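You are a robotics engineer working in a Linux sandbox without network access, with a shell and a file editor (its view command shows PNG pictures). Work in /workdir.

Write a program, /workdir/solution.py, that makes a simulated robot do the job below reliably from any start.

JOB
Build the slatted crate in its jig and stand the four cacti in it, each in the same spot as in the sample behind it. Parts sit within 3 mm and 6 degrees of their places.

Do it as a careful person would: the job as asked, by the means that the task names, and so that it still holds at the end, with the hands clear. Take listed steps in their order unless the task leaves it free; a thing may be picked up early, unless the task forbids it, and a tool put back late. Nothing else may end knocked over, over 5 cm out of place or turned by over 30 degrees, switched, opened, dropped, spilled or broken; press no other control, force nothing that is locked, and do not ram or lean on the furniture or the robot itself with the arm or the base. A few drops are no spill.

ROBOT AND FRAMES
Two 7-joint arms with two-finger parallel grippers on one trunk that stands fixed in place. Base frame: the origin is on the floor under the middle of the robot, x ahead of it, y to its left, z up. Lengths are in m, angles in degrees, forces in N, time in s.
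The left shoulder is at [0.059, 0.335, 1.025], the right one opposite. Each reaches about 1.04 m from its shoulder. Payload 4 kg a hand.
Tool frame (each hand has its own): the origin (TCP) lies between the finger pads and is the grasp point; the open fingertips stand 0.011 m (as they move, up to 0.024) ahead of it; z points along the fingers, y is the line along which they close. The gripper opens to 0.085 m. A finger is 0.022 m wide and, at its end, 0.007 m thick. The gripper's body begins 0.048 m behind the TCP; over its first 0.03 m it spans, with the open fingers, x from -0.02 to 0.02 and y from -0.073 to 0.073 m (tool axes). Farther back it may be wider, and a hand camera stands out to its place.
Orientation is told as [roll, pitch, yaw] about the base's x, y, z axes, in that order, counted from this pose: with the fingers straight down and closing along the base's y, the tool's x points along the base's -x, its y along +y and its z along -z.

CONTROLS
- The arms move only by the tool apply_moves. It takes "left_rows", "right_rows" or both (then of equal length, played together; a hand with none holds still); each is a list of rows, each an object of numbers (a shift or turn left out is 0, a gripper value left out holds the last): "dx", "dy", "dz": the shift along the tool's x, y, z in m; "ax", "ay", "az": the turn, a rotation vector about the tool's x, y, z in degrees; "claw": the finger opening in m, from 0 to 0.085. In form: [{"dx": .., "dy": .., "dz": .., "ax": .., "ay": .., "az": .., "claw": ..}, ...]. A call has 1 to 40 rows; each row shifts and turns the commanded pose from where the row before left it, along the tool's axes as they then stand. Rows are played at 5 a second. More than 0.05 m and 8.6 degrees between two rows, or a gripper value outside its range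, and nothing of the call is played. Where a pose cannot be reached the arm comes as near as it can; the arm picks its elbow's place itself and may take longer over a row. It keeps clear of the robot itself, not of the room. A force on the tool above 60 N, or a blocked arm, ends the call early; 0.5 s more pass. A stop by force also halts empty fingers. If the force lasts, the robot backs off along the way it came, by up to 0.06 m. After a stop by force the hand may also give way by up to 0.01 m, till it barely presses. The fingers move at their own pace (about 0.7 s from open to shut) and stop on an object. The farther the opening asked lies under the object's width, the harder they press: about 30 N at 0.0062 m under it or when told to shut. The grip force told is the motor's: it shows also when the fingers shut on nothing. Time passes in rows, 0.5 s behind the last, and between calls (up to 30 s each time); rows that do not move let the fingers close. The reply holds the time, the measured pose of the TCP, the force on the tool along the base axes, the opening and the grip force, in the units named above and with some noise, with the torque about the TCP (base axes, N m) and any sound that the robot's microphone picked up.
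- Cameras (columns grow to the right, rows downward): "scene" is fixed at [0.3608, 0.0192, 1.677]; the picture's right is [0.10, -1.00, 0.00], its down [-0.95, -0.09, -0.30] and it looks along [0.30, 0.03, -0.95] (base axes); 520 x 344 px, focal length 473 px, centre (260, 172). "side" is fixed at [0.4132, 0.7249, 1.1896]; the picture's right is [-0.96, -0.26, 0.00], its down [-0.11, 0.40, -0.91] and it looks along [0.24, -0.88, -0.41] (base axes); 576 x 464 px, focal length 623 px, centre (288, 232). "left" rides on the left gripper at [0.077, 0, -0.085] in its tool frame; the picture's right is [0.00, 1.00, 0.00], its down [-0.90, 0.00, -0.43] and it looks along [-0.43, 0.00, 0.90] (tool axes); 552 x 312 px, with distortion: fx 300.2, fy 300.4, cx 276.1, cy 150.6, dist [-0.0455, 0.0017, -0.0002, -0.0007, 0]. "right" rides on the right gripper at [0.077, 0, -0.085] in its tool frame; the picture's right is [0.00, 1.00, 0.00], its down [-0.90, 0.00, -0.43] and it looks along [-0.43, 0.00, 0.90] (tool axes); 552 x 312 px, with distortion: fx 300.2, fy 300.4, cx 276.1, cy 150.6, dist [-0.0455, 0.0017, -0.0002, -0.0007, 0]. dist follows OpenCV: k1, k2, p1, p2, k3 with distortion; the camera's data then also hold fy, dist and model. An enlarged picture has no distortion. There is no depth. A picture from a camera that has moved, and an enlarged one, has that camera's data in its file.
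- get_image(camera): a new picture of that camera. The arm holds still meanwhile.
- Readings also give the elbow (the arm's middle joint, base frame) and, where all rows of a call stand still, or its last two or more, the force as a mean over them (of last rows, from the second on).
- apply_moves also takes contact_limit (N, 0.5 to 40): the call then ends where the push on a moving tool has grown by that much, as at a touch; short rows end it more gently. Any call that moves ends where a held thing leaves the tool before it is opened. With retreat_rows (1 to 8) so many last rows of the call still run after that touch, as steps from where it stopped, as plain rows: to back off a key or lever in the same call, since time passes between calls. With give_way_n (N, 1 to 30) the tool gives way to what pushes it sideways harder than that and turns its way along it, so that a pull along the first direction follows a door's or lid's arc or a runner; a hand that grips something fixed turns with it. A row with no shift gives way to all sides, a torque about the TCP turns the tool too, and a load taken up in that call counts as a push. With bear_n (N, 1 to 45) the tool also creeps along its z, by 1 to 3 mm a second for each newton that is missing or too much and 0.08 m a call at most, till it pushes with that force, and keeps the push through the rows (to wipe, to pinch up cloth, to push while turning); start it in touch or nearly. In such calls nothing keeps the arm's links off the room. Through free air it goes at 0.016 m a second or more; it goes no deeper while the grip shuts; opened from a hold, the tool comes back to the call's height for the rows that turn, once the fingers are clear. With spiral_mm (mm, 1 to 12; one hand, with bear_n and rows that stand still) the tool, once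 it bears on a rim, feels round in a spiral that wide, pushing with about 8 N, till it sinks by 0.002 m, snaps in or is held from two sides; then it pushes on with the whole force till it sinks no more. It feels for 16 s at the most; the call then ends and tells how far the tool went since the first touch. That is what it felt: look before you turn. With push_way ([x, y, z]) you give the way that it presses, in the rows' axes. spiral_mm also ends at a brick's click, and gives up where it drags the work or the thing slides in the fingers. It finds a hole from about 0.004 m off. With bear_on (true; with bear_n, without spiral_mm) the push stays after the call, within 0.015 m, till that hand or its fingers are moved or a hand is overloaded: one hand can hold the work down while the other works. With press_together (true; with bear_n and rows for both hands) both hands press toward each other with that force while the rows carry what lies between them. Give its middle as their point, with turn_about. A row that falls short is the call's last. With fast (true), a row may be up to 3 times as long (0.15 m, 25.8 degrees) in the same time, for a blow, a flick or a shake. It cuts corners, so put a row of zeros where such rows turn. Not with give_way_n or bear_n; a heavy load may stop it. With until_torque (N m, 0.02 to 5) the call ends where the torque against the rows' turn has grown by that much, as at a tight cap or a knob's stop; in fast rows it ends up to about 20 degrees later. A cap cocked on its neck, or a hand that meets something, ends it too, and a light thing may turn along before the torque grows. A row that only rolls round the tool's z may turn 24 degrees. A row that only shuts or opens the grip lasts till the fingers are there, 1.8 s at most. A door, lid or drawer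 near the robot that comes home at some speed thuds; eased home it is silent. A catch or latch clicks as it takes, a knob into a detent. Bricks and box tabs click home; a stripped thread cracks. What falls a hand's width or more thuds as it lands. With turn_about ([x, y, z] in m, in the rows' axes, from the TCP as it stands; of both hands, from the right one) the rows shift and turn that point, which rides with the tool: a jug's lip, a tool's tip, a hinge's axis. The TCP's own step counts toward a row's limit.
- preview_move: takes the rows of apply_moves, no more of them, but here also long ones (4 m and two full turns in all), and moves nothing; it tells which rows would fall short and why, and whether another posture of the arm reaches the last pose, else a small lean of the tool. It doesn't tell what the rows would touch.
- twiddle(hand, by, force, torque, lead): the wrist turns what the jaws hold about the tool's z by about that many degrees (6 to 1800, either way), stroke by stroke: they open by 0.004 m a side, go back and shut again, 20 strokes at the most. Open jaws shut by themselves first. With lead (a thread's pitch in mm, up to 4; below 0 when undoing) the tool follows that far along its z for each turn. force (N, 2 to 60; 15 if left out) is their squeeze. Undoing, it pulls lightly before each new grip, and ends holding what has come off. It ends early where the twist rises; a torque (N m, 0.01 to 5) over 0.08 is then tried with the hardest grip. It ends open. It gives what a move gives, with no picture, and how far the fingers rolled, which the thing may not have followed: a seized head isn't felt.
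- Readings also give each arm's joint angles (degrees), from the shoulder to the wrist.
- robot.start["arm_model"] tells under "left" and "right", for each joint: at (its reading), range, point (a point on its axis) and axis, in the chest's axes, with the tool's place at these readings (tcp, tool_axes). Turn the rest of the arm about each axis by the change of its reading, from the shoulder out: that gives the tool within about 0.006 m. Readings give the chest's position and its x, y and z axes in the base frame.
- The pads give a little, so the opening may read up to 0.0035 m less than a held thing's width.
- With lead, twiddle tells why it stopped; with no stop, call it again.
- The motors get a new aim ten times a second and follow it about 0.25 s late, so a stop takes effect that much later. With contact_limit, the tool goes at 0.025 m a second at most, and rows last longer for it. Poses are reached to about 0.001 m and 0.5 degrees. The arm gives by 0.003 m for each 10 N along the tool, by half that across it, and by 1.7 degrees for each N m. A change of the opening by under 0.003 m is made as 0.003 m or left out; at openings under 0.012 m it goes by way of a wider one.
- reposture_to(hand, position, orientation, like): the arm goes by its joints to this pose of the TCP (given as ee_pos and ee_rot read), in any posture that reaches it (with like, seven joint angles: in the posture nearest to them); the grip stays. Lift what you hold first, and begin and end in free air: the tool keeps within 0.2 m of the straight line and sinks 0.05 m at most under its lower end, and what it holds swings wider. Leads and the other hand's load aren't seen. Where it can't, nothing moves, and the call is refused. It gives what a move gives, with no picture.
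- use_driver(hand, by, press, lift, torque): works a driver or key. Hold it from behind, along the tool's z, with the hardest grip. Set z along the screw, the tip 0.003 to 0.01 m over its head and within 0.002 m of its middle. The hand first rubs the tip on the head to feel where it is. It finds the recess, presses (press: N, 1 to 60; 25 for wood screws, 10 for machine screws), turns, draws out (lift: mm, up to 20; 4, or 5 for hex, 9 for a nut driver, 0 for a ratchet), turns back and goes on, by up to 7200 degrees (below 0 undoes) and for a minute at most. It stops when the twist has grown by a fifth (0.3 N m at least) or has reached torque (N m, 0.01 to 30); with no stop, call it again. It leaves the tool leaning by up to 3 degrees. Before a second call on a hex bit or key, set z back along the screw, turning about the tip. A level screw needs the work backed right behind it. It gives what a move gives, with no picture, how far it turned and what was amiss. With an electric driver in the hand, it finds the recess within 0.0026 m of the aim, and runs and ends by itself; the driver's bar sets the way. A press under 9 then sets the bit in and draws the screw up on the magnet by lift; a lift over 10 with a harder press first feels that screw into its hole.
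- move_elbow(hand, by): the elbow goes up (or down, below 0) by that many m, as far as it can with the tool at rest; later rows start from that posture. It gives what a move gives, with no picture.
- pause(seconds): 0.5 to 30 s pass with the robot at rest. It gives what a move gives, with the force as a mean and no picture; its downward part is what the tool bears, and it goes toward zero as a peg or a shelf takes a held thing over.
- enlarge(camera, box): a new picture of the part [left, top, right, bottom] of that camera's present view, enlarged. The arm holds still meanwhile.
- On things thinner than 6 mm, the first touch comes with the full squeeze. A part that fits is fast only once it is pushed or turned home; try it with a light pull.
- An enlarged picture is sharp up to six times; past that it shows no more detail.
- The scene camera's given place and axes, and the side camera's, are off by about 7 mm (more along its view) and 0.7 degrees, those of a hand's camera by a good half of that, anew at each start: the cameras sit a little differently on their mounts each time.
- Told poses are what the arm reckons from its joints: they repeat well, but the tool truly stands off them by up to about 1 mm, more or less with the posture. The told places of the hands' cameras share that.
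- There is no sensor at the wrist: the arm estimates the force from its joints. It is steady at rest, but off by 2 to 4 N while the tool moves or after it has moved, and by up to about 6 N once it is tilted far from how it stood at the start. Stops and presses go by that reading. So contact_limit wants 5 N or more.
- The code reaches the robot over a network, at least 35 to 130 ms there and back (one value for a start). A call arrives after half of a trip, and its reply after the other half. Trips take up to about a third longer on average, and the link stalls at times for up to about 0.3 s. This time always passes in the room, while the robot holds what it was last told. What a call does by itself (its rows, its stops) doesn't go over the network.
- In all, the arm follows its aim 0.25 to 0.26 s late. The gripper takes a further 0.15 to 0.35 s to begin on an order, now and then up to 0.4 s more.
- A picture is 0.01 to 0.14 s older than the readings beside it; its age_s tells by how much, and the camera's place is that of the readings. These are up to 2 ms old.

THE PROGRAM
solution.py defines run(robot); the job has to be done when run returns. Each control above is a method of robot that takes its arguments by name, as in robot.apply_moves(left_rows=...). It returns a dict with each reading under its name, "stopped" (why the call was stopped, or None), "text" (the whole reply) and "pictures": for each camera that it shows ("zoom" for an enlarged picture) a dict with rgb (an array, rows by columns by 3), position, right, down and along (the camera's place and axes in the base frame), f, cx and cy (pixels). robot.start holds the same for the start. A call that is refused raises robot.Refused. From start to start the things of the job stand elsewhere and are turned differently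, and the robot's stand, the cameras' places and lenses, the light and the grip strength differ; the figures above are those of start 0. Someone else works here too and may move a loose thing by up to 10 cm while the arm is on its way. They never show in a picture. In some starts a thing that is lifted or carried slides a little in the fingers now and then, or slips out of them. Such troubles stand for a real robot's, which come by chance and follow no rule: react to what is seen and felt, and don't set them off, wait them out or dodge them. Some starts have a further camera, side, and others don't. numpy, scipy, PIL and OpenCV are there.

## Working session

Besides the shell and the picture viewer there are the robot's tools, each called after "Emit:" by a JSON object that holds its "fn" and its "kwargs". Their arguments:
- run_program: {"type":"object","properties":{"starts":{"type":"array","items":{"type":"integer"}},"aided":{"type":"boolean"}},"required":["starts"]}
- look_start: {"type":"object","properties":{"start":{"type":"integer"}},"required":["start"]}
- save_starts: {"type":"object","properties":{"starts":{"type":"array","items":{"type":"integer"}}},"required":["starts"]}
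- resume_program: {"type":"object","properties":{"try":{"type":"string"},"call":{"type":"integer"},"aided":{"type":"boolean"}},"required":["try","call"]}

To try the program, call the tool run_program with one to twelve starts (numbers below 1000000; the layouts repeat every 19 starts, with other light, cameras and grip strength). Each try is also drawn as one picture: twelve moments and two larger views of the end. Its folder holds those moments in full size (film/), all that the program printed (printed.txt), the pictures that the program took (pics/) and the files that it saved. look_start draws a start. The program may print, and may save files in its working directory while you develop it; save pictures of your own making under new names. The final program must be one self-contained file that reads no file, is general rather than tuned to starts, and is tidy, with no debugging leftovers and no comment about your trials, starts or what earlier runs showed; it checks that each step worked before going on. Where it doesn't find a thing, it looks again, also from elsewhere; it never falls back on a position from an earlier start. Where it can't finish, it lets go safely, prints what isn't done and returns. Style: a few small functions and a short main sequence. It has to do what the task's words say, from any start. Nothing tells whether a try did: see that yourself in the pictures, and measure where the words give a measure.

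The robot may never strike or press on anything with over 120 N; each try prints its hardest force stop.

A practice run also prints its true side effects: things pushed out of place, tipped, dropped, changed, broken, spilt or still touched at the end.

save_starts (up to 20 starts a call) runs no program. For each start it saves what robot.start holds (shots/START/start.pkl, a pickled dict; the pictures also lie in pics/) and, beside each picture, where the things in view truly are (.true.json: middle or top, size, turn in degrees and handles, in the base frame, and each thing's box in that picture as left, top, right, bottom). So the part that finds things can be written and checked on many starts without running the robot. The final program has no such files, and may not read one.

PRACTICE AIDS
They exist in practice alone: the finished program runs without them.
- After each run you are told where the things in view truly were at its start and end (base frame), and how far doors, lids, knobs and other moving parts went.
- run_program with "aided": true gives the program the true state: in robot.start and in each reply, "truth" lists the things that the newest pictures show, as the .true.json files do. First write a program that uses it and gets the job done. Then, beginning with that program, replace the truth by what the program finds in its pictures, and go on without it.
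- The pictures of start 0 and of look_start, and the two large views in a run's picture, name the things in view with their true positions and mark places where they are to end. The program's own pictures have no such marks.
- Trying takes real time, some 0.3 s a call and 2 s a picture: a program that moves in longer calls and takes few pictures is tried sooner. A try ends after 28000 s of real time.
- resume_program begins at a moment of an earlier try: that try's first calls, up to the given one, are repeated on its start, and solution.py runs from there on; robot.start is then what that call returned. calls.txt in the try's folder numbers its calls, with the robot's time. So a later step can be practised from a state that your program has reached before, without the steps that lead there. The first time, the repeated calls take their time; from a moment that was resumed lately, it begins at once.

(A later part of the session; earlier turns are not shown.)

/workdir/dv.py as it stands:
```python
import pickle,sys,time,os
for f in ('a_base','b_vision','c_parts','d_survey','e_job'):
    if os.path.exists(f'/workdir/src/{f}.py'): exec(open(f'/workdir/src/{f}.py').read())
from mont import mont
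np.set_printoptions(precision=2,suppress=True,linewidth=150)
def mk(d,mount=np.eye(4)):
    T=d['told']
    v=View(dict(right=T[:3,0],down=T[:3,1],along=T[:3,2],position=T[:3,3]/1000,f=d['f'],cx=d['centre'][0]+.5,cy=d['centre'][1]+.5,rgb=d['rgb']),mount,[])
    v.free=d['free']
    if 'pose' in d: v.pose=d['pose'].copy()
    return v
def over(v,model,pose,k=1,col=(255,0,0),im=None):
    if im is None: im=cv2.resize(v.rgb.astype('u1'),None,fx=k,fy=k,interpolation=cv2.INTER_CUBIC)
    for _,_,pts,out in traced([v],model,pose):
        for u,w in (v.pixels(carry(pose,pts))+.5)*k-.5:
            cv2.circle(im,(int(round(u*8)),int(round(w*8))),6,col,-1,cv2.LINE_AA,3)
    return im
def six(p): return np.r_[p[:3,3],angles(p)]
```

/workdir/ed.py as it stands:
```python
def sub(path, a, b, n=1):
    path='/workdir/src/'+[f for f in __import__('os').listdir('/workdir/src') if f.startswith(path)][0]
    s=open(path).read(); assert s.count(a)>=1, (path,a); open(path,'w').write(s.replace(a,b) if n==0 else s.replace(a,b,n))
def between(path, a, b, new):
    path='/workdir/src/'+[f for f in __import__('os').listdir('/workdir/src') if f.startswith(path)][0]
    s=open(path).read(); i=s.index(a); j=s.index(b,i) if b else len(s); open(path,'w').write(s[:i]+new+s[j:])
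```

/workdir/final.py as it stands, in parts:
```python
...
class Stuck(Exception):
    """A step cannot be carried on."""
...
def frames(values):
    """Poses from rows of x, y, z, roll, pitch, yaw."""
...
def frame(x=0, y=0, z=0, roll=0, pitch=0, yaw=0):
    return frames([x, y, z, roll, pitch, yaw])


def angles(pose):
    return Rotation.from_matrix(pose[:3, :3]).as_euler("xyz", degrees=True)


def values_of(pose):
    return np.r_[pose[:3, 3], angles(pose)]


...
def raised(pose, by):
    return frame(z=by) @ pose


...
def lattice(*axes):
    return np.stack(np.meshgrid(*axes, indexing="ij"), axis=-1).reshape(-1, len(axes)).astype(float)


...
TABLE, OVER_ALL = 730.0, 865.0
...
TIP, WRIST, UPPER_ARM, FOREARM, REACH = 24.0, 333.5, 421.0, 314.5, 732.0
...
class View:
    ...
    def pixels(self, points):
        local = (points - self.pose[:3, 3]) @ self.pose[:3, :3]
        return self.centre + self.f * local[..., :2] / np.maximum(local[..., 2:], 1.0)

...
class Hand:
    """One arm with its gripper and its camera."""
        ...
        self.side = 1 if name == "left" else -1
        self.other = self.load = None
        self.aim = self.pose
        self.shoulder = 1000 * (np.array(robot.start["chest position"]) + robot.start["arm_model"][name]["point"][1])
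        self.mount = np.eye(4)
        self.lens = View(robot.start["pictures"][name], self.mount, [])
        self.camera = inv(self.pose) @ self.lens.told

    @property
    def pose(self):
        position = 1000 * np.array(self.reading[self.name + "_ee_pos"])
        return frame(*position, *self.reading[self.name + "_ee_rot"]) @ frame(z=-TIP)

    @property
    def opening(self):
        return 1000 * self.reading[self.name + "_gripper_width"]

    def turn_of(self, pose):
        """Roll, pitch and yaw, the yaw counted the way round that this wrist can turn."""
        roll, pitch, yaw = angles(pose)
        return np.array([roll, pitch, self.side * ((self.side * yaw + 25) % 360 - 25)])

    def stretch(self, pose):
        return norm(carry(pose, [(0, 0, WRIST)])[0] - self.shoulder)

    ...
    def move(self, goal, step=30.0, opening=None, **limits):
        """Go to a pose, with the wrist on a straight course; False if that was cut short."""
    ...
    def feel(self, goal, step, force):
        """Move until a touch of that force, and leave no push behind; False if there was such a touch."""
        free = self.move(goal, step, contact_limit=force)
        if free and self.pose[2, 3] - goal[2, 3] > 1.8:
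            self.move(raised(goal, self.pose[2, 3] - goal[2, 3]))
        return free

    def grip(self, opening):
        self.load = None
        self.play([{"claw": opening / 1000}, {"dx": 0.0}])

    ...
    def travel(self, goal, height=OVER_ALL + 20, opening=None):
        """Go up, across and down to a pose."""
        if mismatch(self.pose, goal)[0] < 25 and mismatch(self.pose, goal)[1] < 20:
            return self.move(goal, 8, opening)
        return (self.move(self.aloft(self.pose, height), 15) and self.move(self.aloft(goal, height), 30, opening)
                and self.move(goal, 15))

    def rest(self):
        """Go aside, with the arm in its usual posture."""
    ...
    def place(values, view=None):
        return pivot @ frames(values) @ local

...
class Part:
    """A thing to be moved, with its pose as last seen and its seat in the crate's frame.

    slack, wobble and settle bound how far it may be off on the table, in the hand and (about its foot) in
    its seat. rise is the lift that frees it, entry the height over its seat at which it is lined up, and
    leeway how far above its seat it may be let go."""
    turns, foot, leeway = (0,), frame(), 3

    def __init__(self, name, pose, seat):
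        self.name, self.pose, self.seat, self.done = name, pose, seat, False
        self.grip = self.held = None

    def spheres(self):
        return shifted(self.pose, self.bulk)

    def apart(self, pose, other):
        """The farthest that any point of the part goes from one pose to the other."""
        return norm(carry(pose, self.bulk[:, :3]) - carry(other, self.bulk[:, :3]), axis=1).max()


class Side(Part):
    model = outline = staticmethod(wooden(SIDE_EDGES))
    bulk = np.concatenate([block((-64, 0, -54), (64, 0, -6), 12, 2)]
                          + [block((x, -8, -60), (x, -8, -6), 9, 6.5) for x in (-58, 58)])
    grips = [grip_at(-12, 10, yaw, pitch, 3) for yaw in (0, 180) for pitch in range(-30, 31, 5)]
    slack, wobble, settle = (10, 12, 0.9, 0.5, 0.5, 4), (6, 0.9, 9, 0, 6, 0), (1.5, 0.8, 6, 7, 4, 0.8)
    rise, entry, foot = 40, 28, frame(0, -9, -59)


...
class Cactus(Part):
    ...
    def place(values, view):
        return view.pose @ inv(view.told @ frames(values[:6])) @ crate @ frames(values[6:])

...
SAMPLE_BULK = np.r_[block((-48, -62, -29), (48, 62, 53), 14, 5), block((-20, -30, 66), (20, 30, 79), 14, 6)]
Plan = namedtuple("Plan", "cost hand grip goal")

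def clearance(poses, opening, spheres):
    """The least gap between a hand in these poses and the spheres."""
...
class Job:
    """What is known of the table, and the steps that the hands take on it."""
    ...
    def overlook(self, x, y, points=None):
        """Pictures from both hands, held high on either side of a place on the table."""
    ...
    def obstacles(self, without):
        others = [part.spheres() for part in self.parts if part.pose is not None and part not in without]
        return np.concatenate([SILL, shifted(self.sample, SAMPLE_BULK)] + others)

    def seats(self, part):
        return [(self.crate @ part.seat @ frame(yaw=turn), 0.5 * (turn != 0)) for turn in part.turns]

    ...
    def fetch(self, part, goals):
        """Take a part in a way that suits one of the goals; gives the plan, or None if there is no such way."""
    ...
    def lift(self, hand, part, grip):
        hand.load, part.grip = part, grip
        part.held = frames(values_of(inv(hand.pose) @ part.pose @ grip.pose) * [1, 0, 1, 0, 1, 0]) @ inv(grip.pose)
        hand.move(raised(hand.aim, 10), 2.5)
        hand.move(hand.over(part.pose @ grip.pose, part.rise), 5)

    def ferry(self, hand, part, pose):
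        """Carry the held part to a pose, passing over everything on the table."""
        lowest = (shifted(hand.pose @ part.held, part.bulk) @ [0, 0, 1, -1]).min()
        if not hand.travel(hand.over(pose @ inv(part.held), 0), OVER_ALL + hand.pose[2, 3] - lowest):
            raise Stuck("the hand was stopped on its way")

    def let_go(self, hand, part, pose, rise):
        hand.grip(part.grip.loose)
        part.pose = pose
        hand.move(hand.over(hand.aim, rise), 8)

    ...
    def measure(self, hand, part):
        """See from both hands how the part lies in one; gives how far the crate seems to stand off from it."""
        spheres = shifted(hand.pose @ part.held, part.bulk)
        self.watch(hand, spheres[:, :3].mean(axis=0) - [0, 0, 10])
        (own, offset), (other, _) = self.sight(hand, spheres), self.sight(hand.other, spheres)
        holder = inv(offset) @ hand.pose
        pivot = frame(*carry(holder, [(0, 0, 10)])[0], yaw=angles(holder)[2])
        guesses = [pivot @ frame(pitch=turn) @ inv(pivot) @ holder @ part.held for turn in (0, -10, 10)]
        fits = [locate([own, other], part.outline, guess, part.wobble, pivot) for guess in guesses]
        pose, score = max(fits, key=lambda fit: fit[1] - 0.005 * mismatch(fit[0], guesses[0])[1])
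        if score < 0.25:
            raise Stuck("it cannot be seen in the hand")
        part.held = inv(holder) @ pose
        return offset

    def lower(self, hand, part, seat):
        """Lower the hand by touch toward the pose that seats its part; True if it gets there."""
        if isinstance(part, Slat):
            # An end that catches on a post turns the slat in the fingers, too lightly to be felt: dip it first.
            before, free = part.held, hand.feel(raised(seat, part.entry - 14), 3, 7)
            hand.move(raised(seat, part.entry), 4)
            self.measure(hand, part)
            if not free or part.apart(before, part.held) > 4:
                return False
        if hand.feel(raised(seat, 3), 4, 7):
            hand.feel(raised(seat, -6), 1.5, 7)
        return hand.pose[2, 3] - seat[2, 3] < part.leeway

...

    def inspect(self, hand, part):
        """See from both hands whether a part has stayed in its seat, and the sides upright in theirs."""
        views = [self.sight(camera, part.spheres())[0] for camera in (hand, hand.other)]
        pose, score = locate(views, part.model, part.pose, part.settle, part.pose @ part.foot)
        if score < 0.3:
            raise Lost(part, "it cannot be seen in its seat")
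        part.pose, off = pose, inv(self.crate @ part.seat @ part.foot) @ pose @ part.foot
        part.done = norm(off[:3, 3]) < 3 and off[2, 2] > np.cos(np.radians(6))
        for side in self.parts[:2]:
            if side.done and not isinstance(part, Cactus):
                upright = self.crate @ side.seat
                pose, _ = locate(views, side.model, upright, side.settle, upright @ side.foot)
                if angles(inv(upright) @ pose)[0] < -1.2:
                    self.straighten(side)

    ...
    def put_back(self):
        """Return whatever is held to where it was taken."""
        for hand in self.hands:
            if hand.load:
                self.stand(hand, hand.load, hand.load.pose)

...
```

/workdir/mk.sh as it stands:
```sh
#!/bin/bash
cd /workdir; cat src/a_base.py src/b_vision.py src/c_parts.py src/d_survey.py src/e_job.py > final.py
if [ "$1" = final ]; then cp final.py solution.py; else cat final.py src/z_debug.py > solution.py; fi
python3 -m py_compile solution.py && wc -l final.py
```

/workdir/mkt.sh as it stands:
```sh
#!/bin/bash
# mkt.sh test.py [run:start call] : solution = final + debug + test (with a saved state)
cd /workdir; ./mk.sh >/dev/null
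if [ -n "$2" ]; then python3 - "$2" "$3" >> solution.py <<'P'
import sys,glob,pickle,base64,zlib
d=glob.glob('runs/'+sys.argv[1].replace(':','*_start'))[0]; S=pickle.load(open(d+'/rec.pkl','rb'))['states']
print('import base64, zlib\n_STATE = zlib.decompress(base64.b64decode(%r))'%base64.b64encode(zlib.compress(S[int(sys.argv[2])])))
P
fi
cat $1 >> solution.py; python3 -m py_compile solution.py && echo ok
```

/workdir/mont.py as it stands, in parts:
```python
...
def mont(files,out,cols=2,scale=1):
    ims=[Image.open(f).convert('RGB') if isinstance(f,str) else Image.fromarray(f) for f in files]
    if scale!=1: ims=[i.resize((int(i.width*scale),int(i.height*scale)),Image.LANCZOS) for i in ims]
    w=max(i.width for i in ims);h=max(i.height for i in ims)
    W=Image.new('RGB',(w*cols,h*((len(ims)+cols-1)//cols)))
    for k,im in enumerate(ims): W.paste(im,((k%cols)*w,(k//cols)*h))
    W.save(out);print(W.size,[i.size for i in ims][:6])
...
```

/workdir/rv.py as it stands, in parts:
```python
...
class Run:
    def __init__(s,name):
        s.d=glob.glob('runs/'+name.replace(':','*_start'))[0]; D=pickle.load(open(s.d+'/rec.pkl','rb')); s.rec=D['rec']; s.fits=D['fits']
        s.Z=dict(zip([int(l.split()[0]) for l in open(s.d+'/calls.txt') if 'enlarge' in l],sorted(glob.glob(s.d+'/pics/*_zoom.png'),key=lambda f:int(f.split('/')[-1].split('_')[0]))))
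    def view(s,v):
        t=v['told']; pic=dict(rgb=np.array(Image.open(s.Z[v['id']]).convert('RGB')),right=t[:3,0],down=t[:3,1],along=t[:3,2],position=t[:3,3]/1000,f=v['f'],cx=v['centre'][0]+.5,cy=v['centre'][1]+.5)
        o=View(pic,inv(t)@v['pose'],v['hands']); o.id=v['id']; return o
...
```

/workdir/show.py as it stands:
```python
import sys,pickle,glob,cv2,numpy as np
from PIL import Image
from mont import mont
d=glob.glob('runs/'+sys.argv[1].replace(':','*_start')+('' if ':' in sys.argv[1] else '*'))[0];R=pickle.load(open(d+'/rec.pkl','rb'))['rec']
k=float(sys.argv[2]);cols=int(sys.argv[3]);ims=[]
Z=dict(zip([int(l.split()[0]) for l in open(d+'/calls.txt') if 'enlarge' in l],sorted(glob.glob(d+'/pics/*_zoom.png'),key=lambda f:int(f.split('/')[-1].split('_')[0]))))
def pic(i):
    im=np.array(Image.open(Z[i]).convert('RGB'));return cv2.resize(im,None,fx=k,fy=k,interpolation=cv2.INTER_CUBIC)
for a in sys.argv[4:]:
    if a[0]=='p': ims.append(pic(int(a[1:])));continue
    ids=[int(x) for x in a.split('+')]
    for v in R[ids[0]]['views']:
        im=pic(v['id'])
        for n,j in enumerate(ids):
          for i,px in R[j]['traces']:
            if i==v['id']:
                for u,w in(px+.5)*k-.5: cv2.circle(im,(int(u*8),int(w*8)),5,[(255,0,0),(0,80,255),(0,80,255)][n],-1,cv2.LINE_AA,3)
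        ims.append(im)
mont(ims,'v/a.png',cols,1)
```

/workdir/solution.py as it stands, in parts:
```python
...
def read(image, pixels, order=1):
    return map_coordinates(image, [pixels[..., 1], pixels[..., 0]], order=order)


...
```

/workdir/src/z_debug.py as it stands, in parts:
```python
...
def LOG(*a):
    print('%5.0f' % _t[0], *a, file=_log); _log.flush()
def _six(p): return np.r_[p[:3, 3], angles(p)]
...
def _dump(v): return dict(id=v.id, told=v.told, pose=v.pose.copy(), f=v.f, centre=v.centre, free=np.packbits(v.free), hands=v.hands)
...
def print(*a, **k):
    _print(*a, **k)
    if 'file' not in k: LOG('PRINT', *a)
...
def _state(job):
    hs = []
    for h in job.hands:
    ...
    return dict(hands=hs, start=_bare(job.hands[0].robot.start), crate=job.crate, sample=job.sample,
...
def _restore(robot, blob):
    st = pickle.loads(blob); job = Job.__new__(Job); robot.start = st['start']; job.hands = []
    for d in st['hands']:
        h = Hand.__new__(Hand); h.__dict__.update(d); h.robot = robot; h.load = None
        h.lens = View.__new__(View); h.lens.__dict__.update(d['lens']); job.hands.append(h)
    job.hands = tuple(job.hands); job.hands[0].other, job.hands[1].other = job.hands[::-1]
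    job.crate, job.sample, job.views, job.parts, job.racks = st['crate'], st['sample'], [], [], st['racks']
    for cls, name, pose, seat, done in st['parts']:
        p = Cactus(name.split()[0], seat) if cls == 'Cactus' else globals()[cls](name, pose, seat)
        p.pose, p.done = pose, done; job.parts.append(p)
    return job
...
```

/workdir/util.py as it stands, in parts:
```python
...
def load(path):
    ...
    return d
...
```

```bash
cd /workdir && python3 - <<'E'
from ed import *
between('e','    def lower(self','    def inspect(','''    def dip(self, hand, part, seat):
        """Dip a slat into its grooves and look again: one that catches turns in the fingers, too lightly to be felt."""
        before, free = part.held, hand.feel(raised(seat, part.entry - 14), 3, 7)
        hand.move(raised(seat, part.entry), 4)
        self.measure(hand, part)
        return free and part.apart(before, part.held) < 4

    def lower(self, hand, part, seats):
        """Lower the hand by touch toward each in turn of some poses that may seat its part; True once one does."""
        for seat in seats:
            hand.move(raised(seat, part.clear), 4)
            if isinstance(part, Slat) and not self.dip(hand, part, seat):
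                break
            if hand.feel(raised(seat, 3), 4, 7):
                hand.feel(raised(seat, -6), 1.5, 7)
            if hand.pose[2, 3] - seat[2, 3] < part.leeway:
                return True
            if hand.pose[2, 3] - seat[2, 3] < part.clear - 6:
                break
        hand.move(raised(seat, part.entry), 4)
        return False

    def insert(self, hand, part, goal):
        """Line the held part up by sight and lower it into its seat, a little more aside at each new try."""
        self.ferry(hand, part, raised(goal, part.entry))
        asides = itertools.cycle(ASIDES)
        for _ in range(16):
            before = part.held
            offset = self.measure(hand, part)
            if isinstance(part, Cactus):
                goal = goal @ frame(yaw=angles(inv(before) @ part.held)[2])
            seat = offset @ goal @ inv(part.held)
            if hand.stretch(seat) > REACH or clearance([seat], part.grip.loose, self.obstacles([part])) < 0.5:
                raise Stuck("it has turned too far in the fingers")
            if part.apart(before, part.held) >= 4:
                hand.travel(raised(seat, part.entry), hand.pose[2, 3])
            elif self.lower(hand, part, (next(asides) @ seat for _ in range(part.pokes))):
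                return self.let_go(hand, part, goal, part.entry)
        raise Stuck("it will not go in")

''')
sub('e','Plan = namedtuple(','''ASIDES = [frame(yaw=137.5 * n) @ frame(0.42 * n ** 0.5) @ frame(yaw=-137.5 * n) for n in range(36)]
Plan = namedtuple(''')
sub('e','''        part.held = frames(values_of(inv(hand.pose) @ part.pose @ grip.pose) * [1, 0, 1, 0, 1, 0]) @ inv(grip.pose)
''','''        part.held = part.squared(inv(hand.pose) @ part.pose)
''')
sub('e','''        guesses = [pivot @ frame(pitch=turn) @ inv(pivot) @ holder @ part.held for turn in (0, -10, 10)]''','''        expected = inv(pivot) @ holder @ part.squared(part.held)
        guesses = [pivot @ frame(pitch=turn) @ expected for turn in (0, -10, 10)]''')
sub('c','''    its seat. rise is the lift that frees it, entry the height over its seat at which it is lined up, and
    leeway how far above its seat it may be let go."""
    turns, foot, leeway = (0,), frame(), 3
''','''    its seat. rise is the lift that frees it. Over its seat, entry is the height at which it is lined up,
    clear the one from which it is tried, pokes times between two looks, and leeway the one to let go at."""
    turns, foot, pokes, leeway = (0,), frame(), 1, 3
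''')
sub('c','''    def apart(self''','''    @property
    def clear(self):
        return self.entry

    def squared(self, held):
        """Its pose in the hand as the jaws leave it: free only to slide and turn in the plane between them."""
        return frames(values_of(held @ self.grip.pose) * [1, 0, 1, 0, 1, 0]) @ inv(self.grip.pose)

    def apart(self''')
sub('c','rise, entry, foot = 40, 28, frame(0, -9, -59)','rise, entry, clear, pokes, foot = 40, 28, 13, 6, frame(0, -9, -59)')
E
cat > tests/hook.py <<'E'
_drop = dict(plan=[], left=None)
_lift = Job.lift
def _lift2(s, hand, part, *a):
    _drop['left'] = _drop['plan'].pop(0) if _drop['plan'] else None
    return _lift(s, hand, part, *a)
Job.lift = _lift2
_play = Hand.play
def _play2(s, rows, **k):
    n = _drop['left']
    if n is None or not s.load: return _play(s, rows, **k)
    if n >= len(rows) - 1:
        _drop['left'] = max(n - len(rows) - 2, 0); return _play(s, rows, **k)
    _drop['left'] = None; w = s.opening
    rows = [dict(r) for r in rows[:n + 3]]; rows[n]['claw'] = (w + 8) / 1000
    _play(s, rows, **k); _play(s, [{'dx': 0.0}]); _play(s, [{'claw': 0.0}, {'dx': 0.0}]); LOG('DROPPED at', _six(s.pose))
    return False
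Hand.play = _play2
def _snap(job, part, place, tag):
    for h in job.hands: h.rest() if False else None
    a = job.overlook(*place[:2]); t = _truth['now']
    b = job.overlook(*place[:2], place + lattice([-90, 90], [-90, 90], [0]))
    _extra.append(dict(tag=tag, name=part.name, place=place, was=part.pose, views=[_dump(v) for v in a], zoom=[_dump(v) for v in b], truth=t, state=pickle.dumps(_state(job))))
E
cat tests/hook.py > tests/drops.py; cat >> tests/drops.py <<'E'
def _run(robot):
    job = _restore(robot, _STATE); rng = np.random.default_rng(SEED)
    for part in job.parts[::-1][:4] + job.parts[:8]:
        try:
            n = int(rng.integers(LOW, HIGH)); _drop['plan'] = [n]
            plan = job.fetch(part, job.seats(part))
            if plan is None: continue
            job.ferry(plan.hand, part, raised(plan.goal, part.entry)); job.put_back(); print(part.name, 'no drop')
        except Lost as e:
            if 'slipped' not in str(e): print(part.name, e); continue
            hand = min(job.hands, key=lambda h: h.opening); place = hand.pose[:3, 3] * [1, 1, 0] + [0, 0, TABLE]
            z = hand.pose[2, 3]
            _snap(job, part, place, n); was = part.pose; part.pose = None
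            key = part.name.split()[0] if 'cactus' in part.name else part.name
            c = [x for x in _truth['now'] if key in x['name'] and (x['tilt'] > 1 or 'cactus' in key or key in 'side')]
            print(part.name, n, 'from', was[:2, 3], 'at', place[:2], '%.0f' % z, [(x['centre'], x['tilt']) for x in c if norm(1000 * np.array(x['centre'][:2]) - place[:2]) < 100 or 'cactus' in key])
E
(echo "SEED, LOW, HIGH = 1, 12, 36"; cat tests/drops.py) > tests/t.py; ./mkt.sh tests/t.py 021:3 122
```

```text
ok
```

Emit:
{"fn": "resume_program", "kwargs": {"try": "021_start3", "call": 122, "aided": true}}

```text
start 3: the program ran to its end; ended at 697 s after 321 calls; force stops 0; side effects: none; picture: runs/023_start3/film.png
truly, at the start (base frame, m): slatted crate side middle [0.727, -0.135, 0.769], turned -90.0 degrees; slatted crate side middle [0.775, -0.135, 0.769], turned -90.0 degrees; eared end slat middle [0.626, 0.281, 0.744], turned -90.0 degrees; eared end slat middle [0.626, 0.245, 0.744], turned -90.0 degrees; eared end slat middle [0.626, 0.209, 0.744], turned -90.0 degrees; eared end slat middle [0.74, 0.281, 0.744], turned -90.0 degrees; eared end slat middle [0.74, 0.245, 0.744], turned -90.0 degrees; eared end slat middle [0.74, 0.209, 0.744], turned -90.0 degrees; big potted barrel cactus middle [0.529, -0.147, 0.76], turned -141.0 degrees; big potted cluster cactus middle [0.644, -0.049, 0.77], turned -152.0 degrees; big potted saguaro cactus middle [0.528, 0.032, 0.777], turned -56.0 degrees; big potted column cactus middle [0.521, 0.162, 0.772], turned -138.0 degrees; dresser shelf middle [0.601, 0.435, 0.748], turned -90.0 degrees; dresser cornice middle [0.537, 0.45, 0.739], turned -90.0 degrees; dresser shelf middle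 [0.659, 0.435, 0.748], turned -90.0 degrees; plate rack middle [0.74, 0.435, 0.787], turned -90.0 degrees
truly, at the end (base frame, m): slatted crate side middle [0.77, -0.135, 0.752], turned -89.0 degrees; slatted crate side middle [0.863, -0.139, 0.738], turned -83.0 degrees; eared end slat middle [0.663, 0.035, 0.746], turned -65.0 degrees; eared end slat middle [0.629, 0.263, 0.736], turned 95.0 degrees; eared end slat middle [0.689, -0.073, 0.735], turned -180.0 degrees; eared end slat middle [0.732, 0.266, 0.74], turned -90.0 degrees; eared end slat middle [0.737, 0.26, 0.739], turned 90.0 degrees; eared end slat middle [0.678, 0.119, 0.757], turned -92.0 degrees; big potted barrel cactus middle [0.584, 0.067, 0.743], turned -19.0 degrees; big potted cluster cactus middle [0.605, -0.009, 0.746], turned 72.0 degrees; big potted saguaro cactus middle [0.563, 0.013, 0.741], turned -123.0 degrees; big potted column cactus middle [0.577, 0.123, 0.772], turned -137.0 degrees; plate rack middle [0.74, 0.435, 0.787], turned -90.0 degrees; dresser shelf middle [0.601, 0.435, 0.748], turned -90.0 degrees; dresser cornice middle [0.537, 0.45, 0.739], turned -90.0 degrees; dresser shelf middle [0.659, 0.435, 0.748], turned -90.0 degrees
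saguaro cactus 23 from [528.   30.5] at [528.1  30.1] 920 [([0.578, 0.006, 0.743], 92)]
cluster cactus 24 from [642.1 -49.3] at [641.8 -51.6] 902 [([0.605, -0.009, 0.746], 84)]
column cactus 30 from [519.2 161.9] at [610.1  97.9] 912 []
barrel cactus 34 from [ 527.9 -147.3] at [662.3  83.3] 894 [([0.584, 0.067, 0.743], 93)]
side 12 from [ 735.3 -135.2] at [ 735.2 -135.1] 821 [([0.747, -0.135, 0.771], 37), ([0.777, -0.135, 0.77], 6)]
side 15 from [ 788.4 -134.6] at [ 788.5 -129.3] 863 [([0.77, -0.135, 0.752], 90), ([0.863, -0.139, 0.738], 90)]
end slat 31 from [626.3 208. ] at [680.9   3.2] 873 [([0.689, -0.073, 0.735], 95)]
end slat 34 from [739.9 207.9] at [681.8 119.5] 823 []
end slat 17 from [626.1 243.9] at [628.9 243.7] 845 [([0.629, 0.263, 0.736], 90)]
end slat 19 from [740.1 244.1] at [742.7 243.9] 874 [([0.737, 0.26, 0.74], 112)]
end slat 32 from [625.8 279.7] at [679.6   2.9] 874 [([0.663, 0.035, 0.746], 90), ([0.689, -0.073, 0.735], 95)]
end slat 22 from [740.  279.8] at [712.2 199.7] 875 [([0.732, 0.266, 0.74], 68), ([0.737, 0.26, 0.739], 112)]
```

```bash
cd /workdir && cat > t33.py <<'E'
import sys
from rv import *
r=Run(sys.argv[1]); X=pickle.load(open(r.d+'/rec.pkl','rb'))['extra']
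ims=[r.view(X[int(a[:-1])]['zoom']['lr'.index(a[-1])]).rgb.astype('u1') for a in sys.argv[2:]]
mont(ims,'v/a.png',3,1)
E
python3 t33.py 023:3 0l 1r 2l 3r 4r 5l 5r 6l 7l 8l 10l 11l
```

```text
Traceback (most recent call last):
  File "/workdir/t33.py", line 4, in <module>
    ims=[r.view(X[int(a[:-1])]['zoom']['lr'.index(a[-1])]).rgb.astype('u1') for a in sys.argv[2:]]
         ~~~~~~^^^^^^^^^^^^^^^^^^^^^^^^^^^^^^^^^^^^^^^^^^^
  File "/workdir/rv.py", line 10, in view
    t=v['told']; pic=dict(rgb=np.array(Image.open(s.Z[v['id']]).convert('RGB')),right=t[:3,0],down=t[:3,1],along=t[:3,2],position=t[:3,3]/1000,f=v['f'],cx=v['centre'][0]+.5,cy=v['centre'][1]+.5)
                                                  ~~~^^^^^^^^^
KeyError: 25
```

View /workdir/v/a.png

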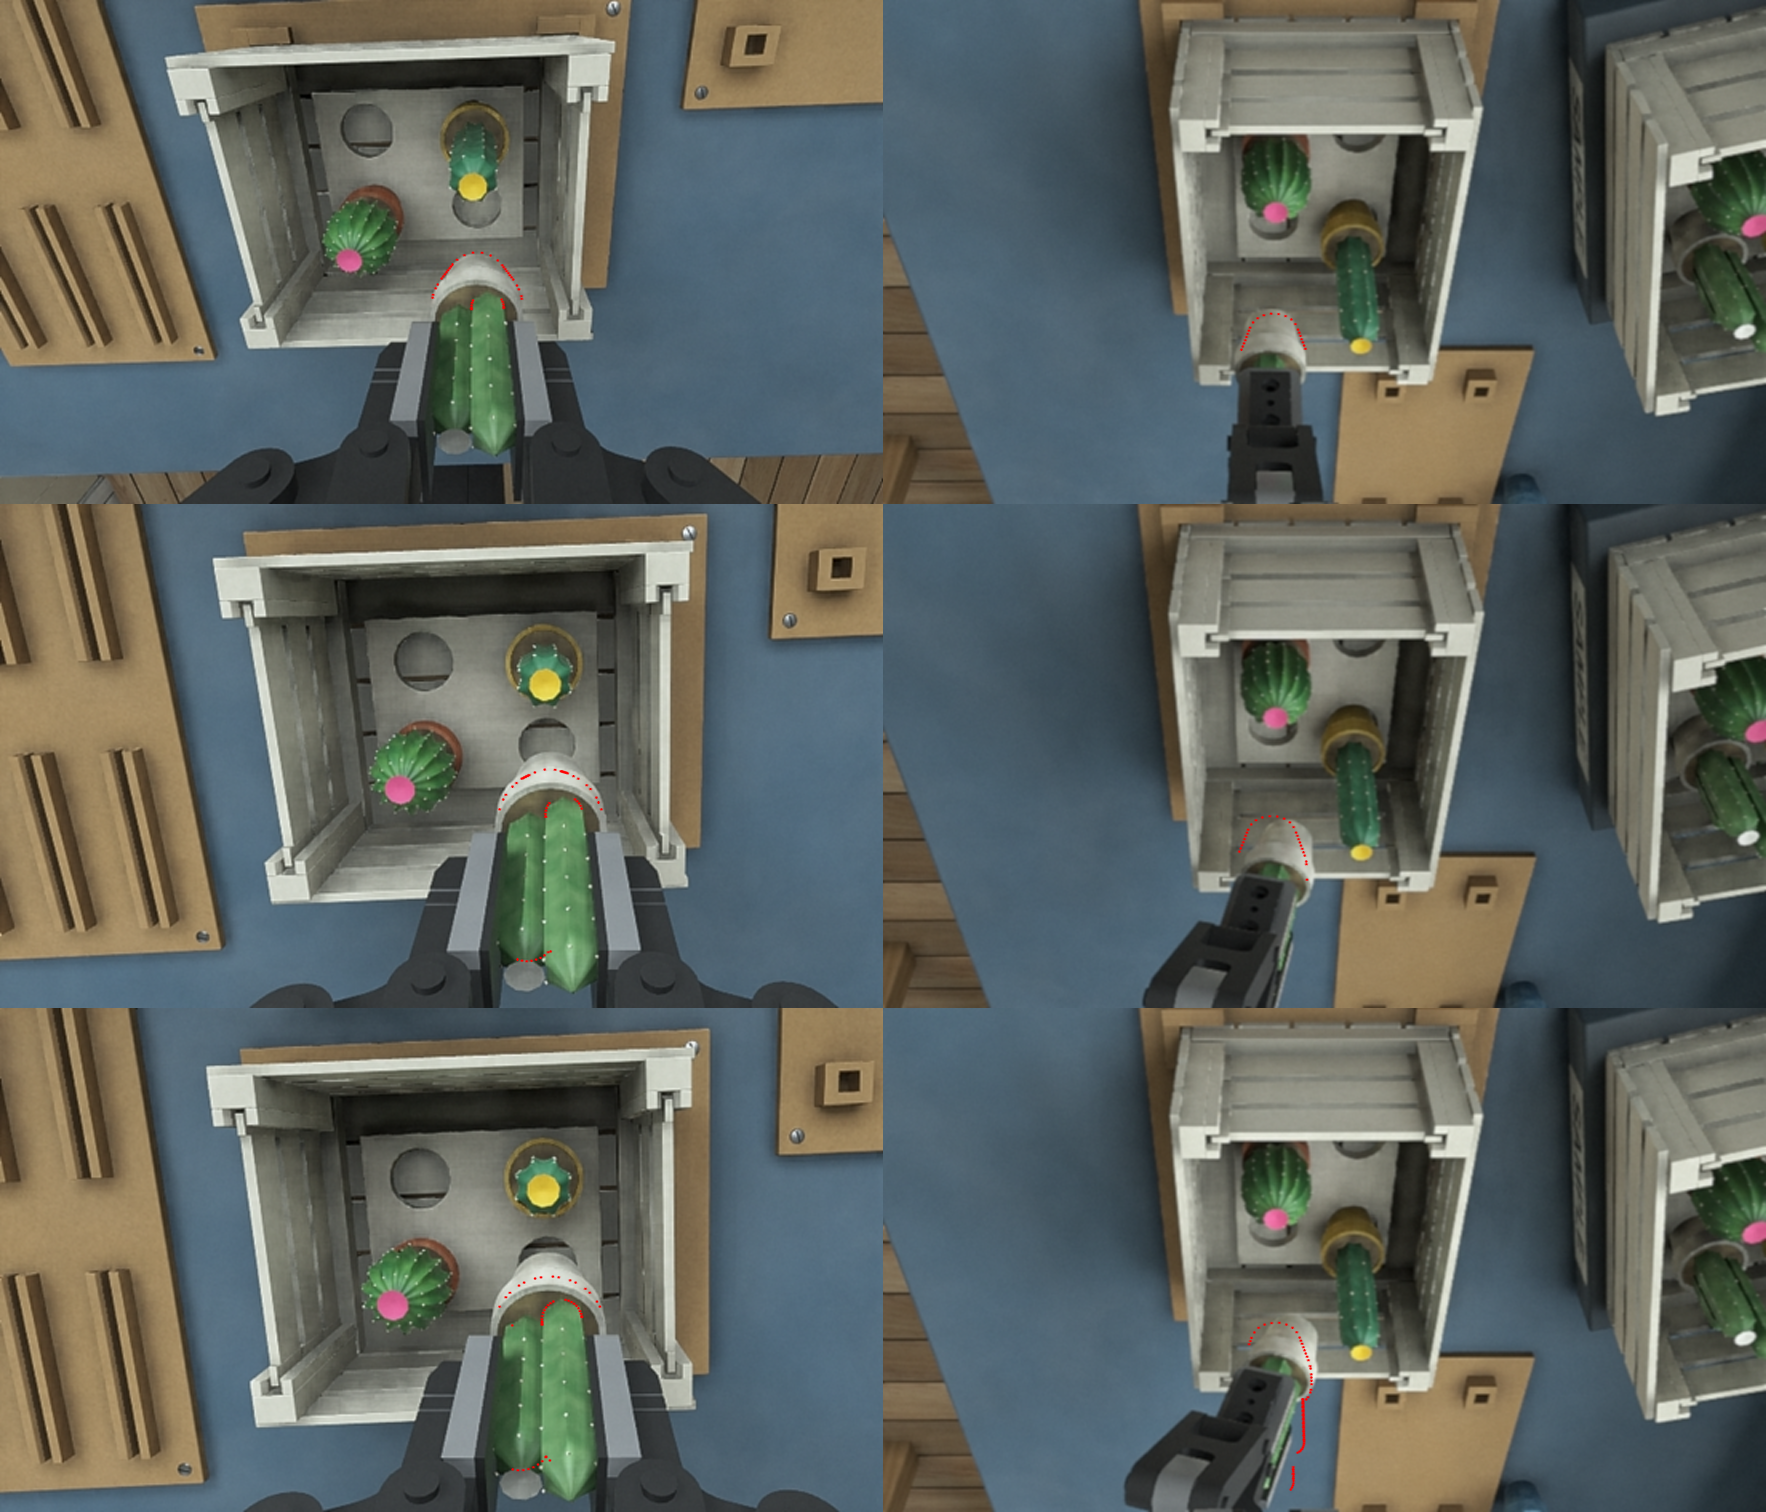

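```bash
cd /workdir && head -3 runs/023_start3/calls.txt; tail -1 runs/023_start3/calls.txt; grep -c enlarge runs/023_start3/calls.txt; ls runs/023_start3/pics/*_zoom.png | wc -l; cat > zoomidx.py <<'E'
import glob,re
def zooms(d):
    L=[l.split() for l in open(d+'/calls.txt')]
    pics=sorted(glob.glob(d+'/pics/*_zoom.png'),key=lambda f:int(f.split('/')[-1].split('_')[0]))
    ids=[int(l[0]) for l in L if 'enlarge' in l][-len(pics):]
    m=re.search(r'^_AT = (\d+)',open(d+'/solution.py').read(),re.M)
    off=int(m.group(1)) if m else (122 if '_STATE' in open(d+'/solution.py').read() else 0)
    return dict(zip([i-off for i in ids],pics))
E
sed -i 's|^        s.Z=dict.*|        s.Z=__import__("zoomidx").zooms(s.d)|' rv.py; sed -i 's|^Z=dict.*|Z=__import__("zoomidx").zooms(d)|' show.py
sed -i "s|^print('import base64|print('_AT = 0')\nprint('import base64|" mkt.sh
python3 t33.py 023:3 0l 1r 2l 3r 4r 5l 5r 6l 7l 8l 10l 11l
```

```text
1 1.0 s apply_moves
2 2.7 s apply_moves
3 3.7 s apply_moves
443 696.6 s enlarge
95
62
(1656, 1260) [(552, 315), (552, 315), (552, 315), (552, 315), (552, 315), (552, 315)]
```

```bash
cd /workdir && sed -i "s|^print('_AT = 0')|print('_AT = 0'); print('_CALL =', sys.argv[2])|" mkt.sh && python3 - <<'E'
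from ed import *
sub('z',"robot.start = st['start']; job.hands = []","robot.start = st['start']; robot.calls = _CALL; job.hands = []")
E
```

```text
(no output)
```

View /workdir/v/a.png

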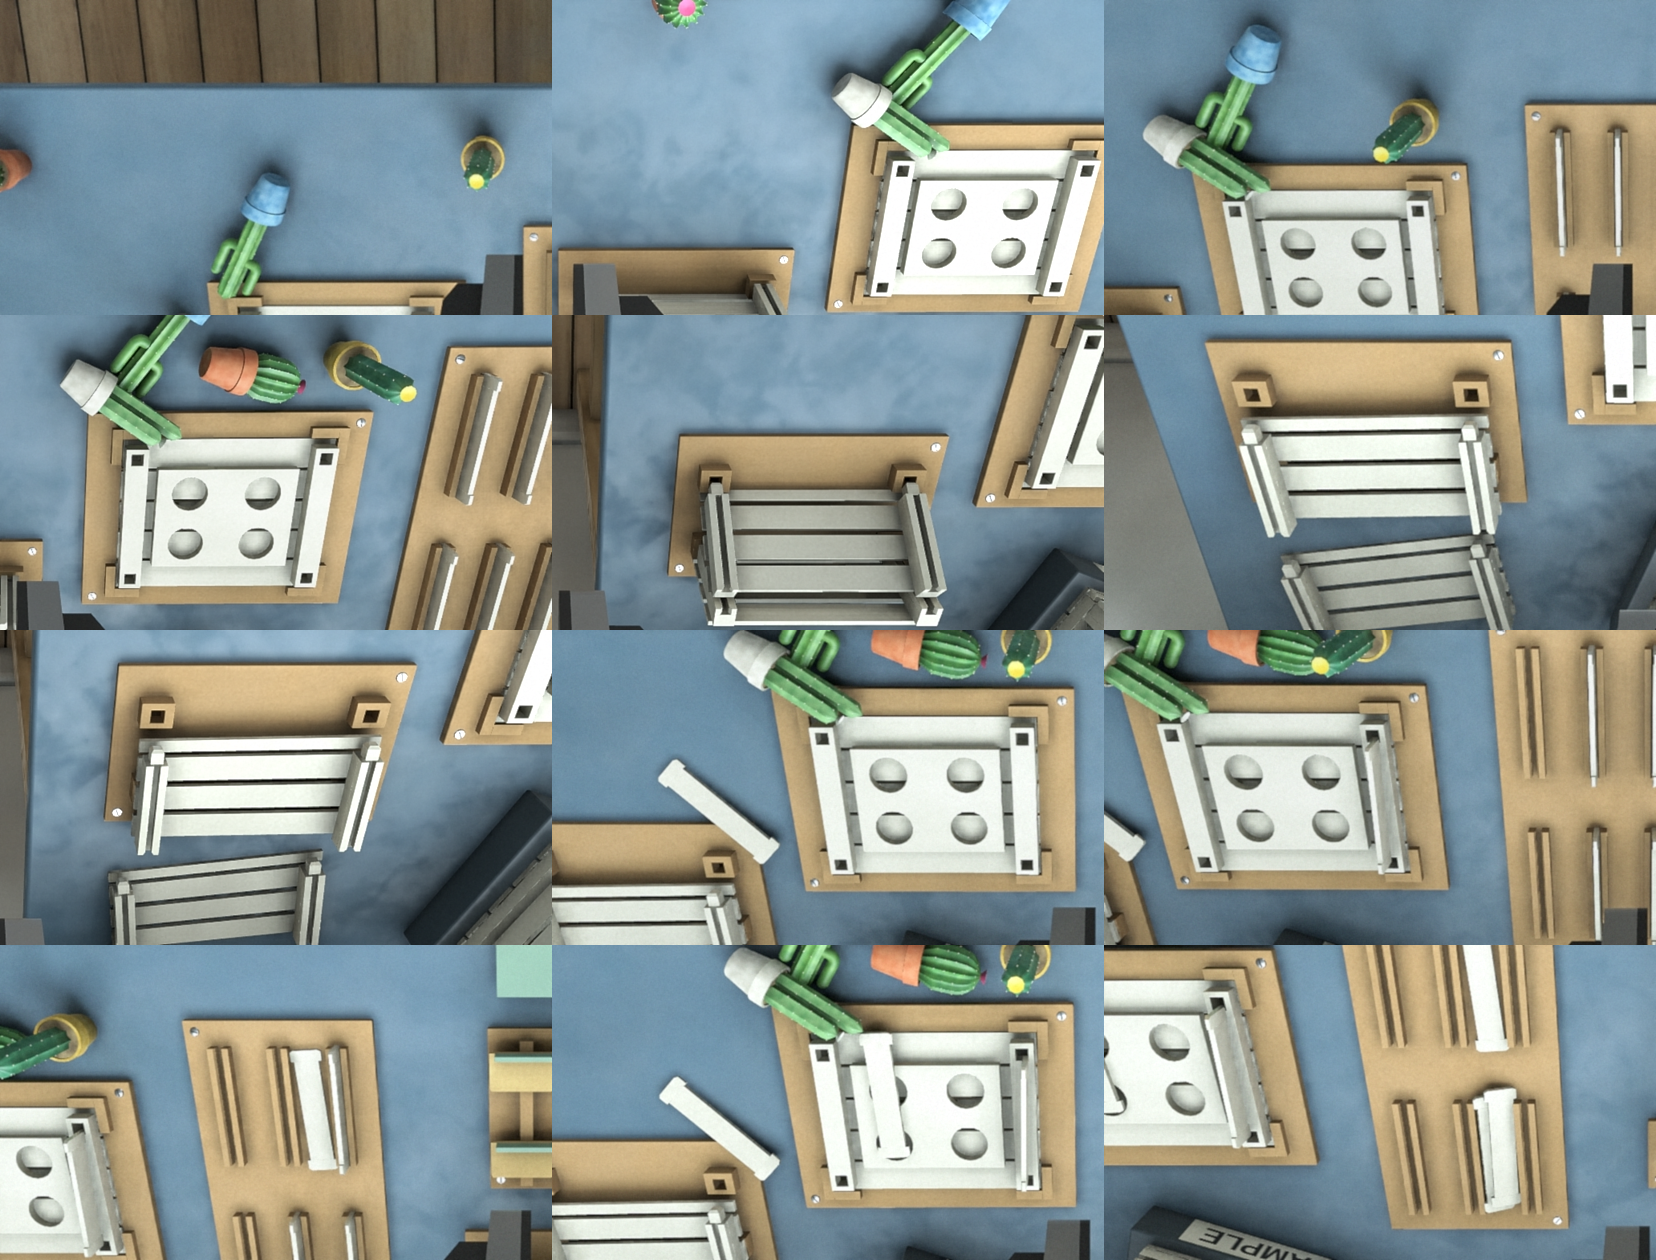

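```bash
cd /workdir && cat > t34.py <<'E'
from rv import *
r=Run('023:3'); X=pickle.load(open(r.d+'/rec.pkl','rb'))['extra']
def rect(v,x0,x1,y0,y1,z,k=4):
    P=lattice(np.arange(x0,x1,1/k),np.arange(y0,y1,1/k),[z]); px=v.pixels(P)
    im=np.stack([read(v.rgb[...,c],px) for c in range(3)],1).reshape(int((x1-x0)*k),-1,3).astype('u1').copy()
    for x in range(x0,x1,10): cv2.line(im,(0,(x-x0)*k),(14,(x-x0)*k),(255,255,0)); cv2.putText(im,str(x),(16,(x-x0)*k+4),0,.35,(255,255,0))
    for y in range(y0,y1,10): cv2.line(im,((y-y0)*k,0),((y-y0)*k,14),(255,255,0)); cv2.putText(im,str(y),((y-y0)*k-10,24),0,.35,(255,255,0))
    return im
V=lambda i,h:r.view(X[i]['zoom'][h])
mont([rect(V(5,1),690,820,-230,-40,747),rect(V(11,0),570,700,180,310,744),rect(V(6,0),600,730,-30,70,744)],'v/a.png',3,1)
print([x for x in X[5]['truth'] if 'side' in x['name']])
E
python3 t34.py; cat mont.py
```

```text
(2280, 520) [(760, 520), (520, 520), (400, 520)]
[{'name': 'slatted crate side', 'centre': [0.77, -0.135, 0.752], 'size': [0.132, 0.016, 0.068], 'yaw': -89.0, 'tilt': 90, 'foot_top_z': [0.744, 0.76]}, {'name': 'slatted crate side', 'centre': [0.863, -0.139, 0.738], 'size': [0.132, 0.016, 0.068], 'yaw': -83.0, 'tilt': 90, 'foot_top_z': [0.73, 0.746]}]
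import sys
from PIL import Image
def mont(files,out,cols=2,scale=1):
    ims=[Image.open(f).convert('RGB') if isinstance(f,str) else Image.fromarray(f) for f in files]
    if scale!=1: ims=[i.resize((int(i.width*scale),int(i.height*scale)),Image.LANCZOS) for i in ims]
    w=max(i.width for i in ims);h=max(i.height for i in ims)
    W=Image.new('RGB',(w*cols,h*((len(ims)+cols-1)//cols)))
    for k,im in enumerate(ims): W.paste(im,((k%cols)*w,(k//cols)*h))
    W.save(out);print(W.size,[i.size for i in ims][:6])
if __name__=='__main__':
    mont(sys.argv[4:],sys.argv[1],int(sys.argv[2]),float(sys.argv[3]))
```

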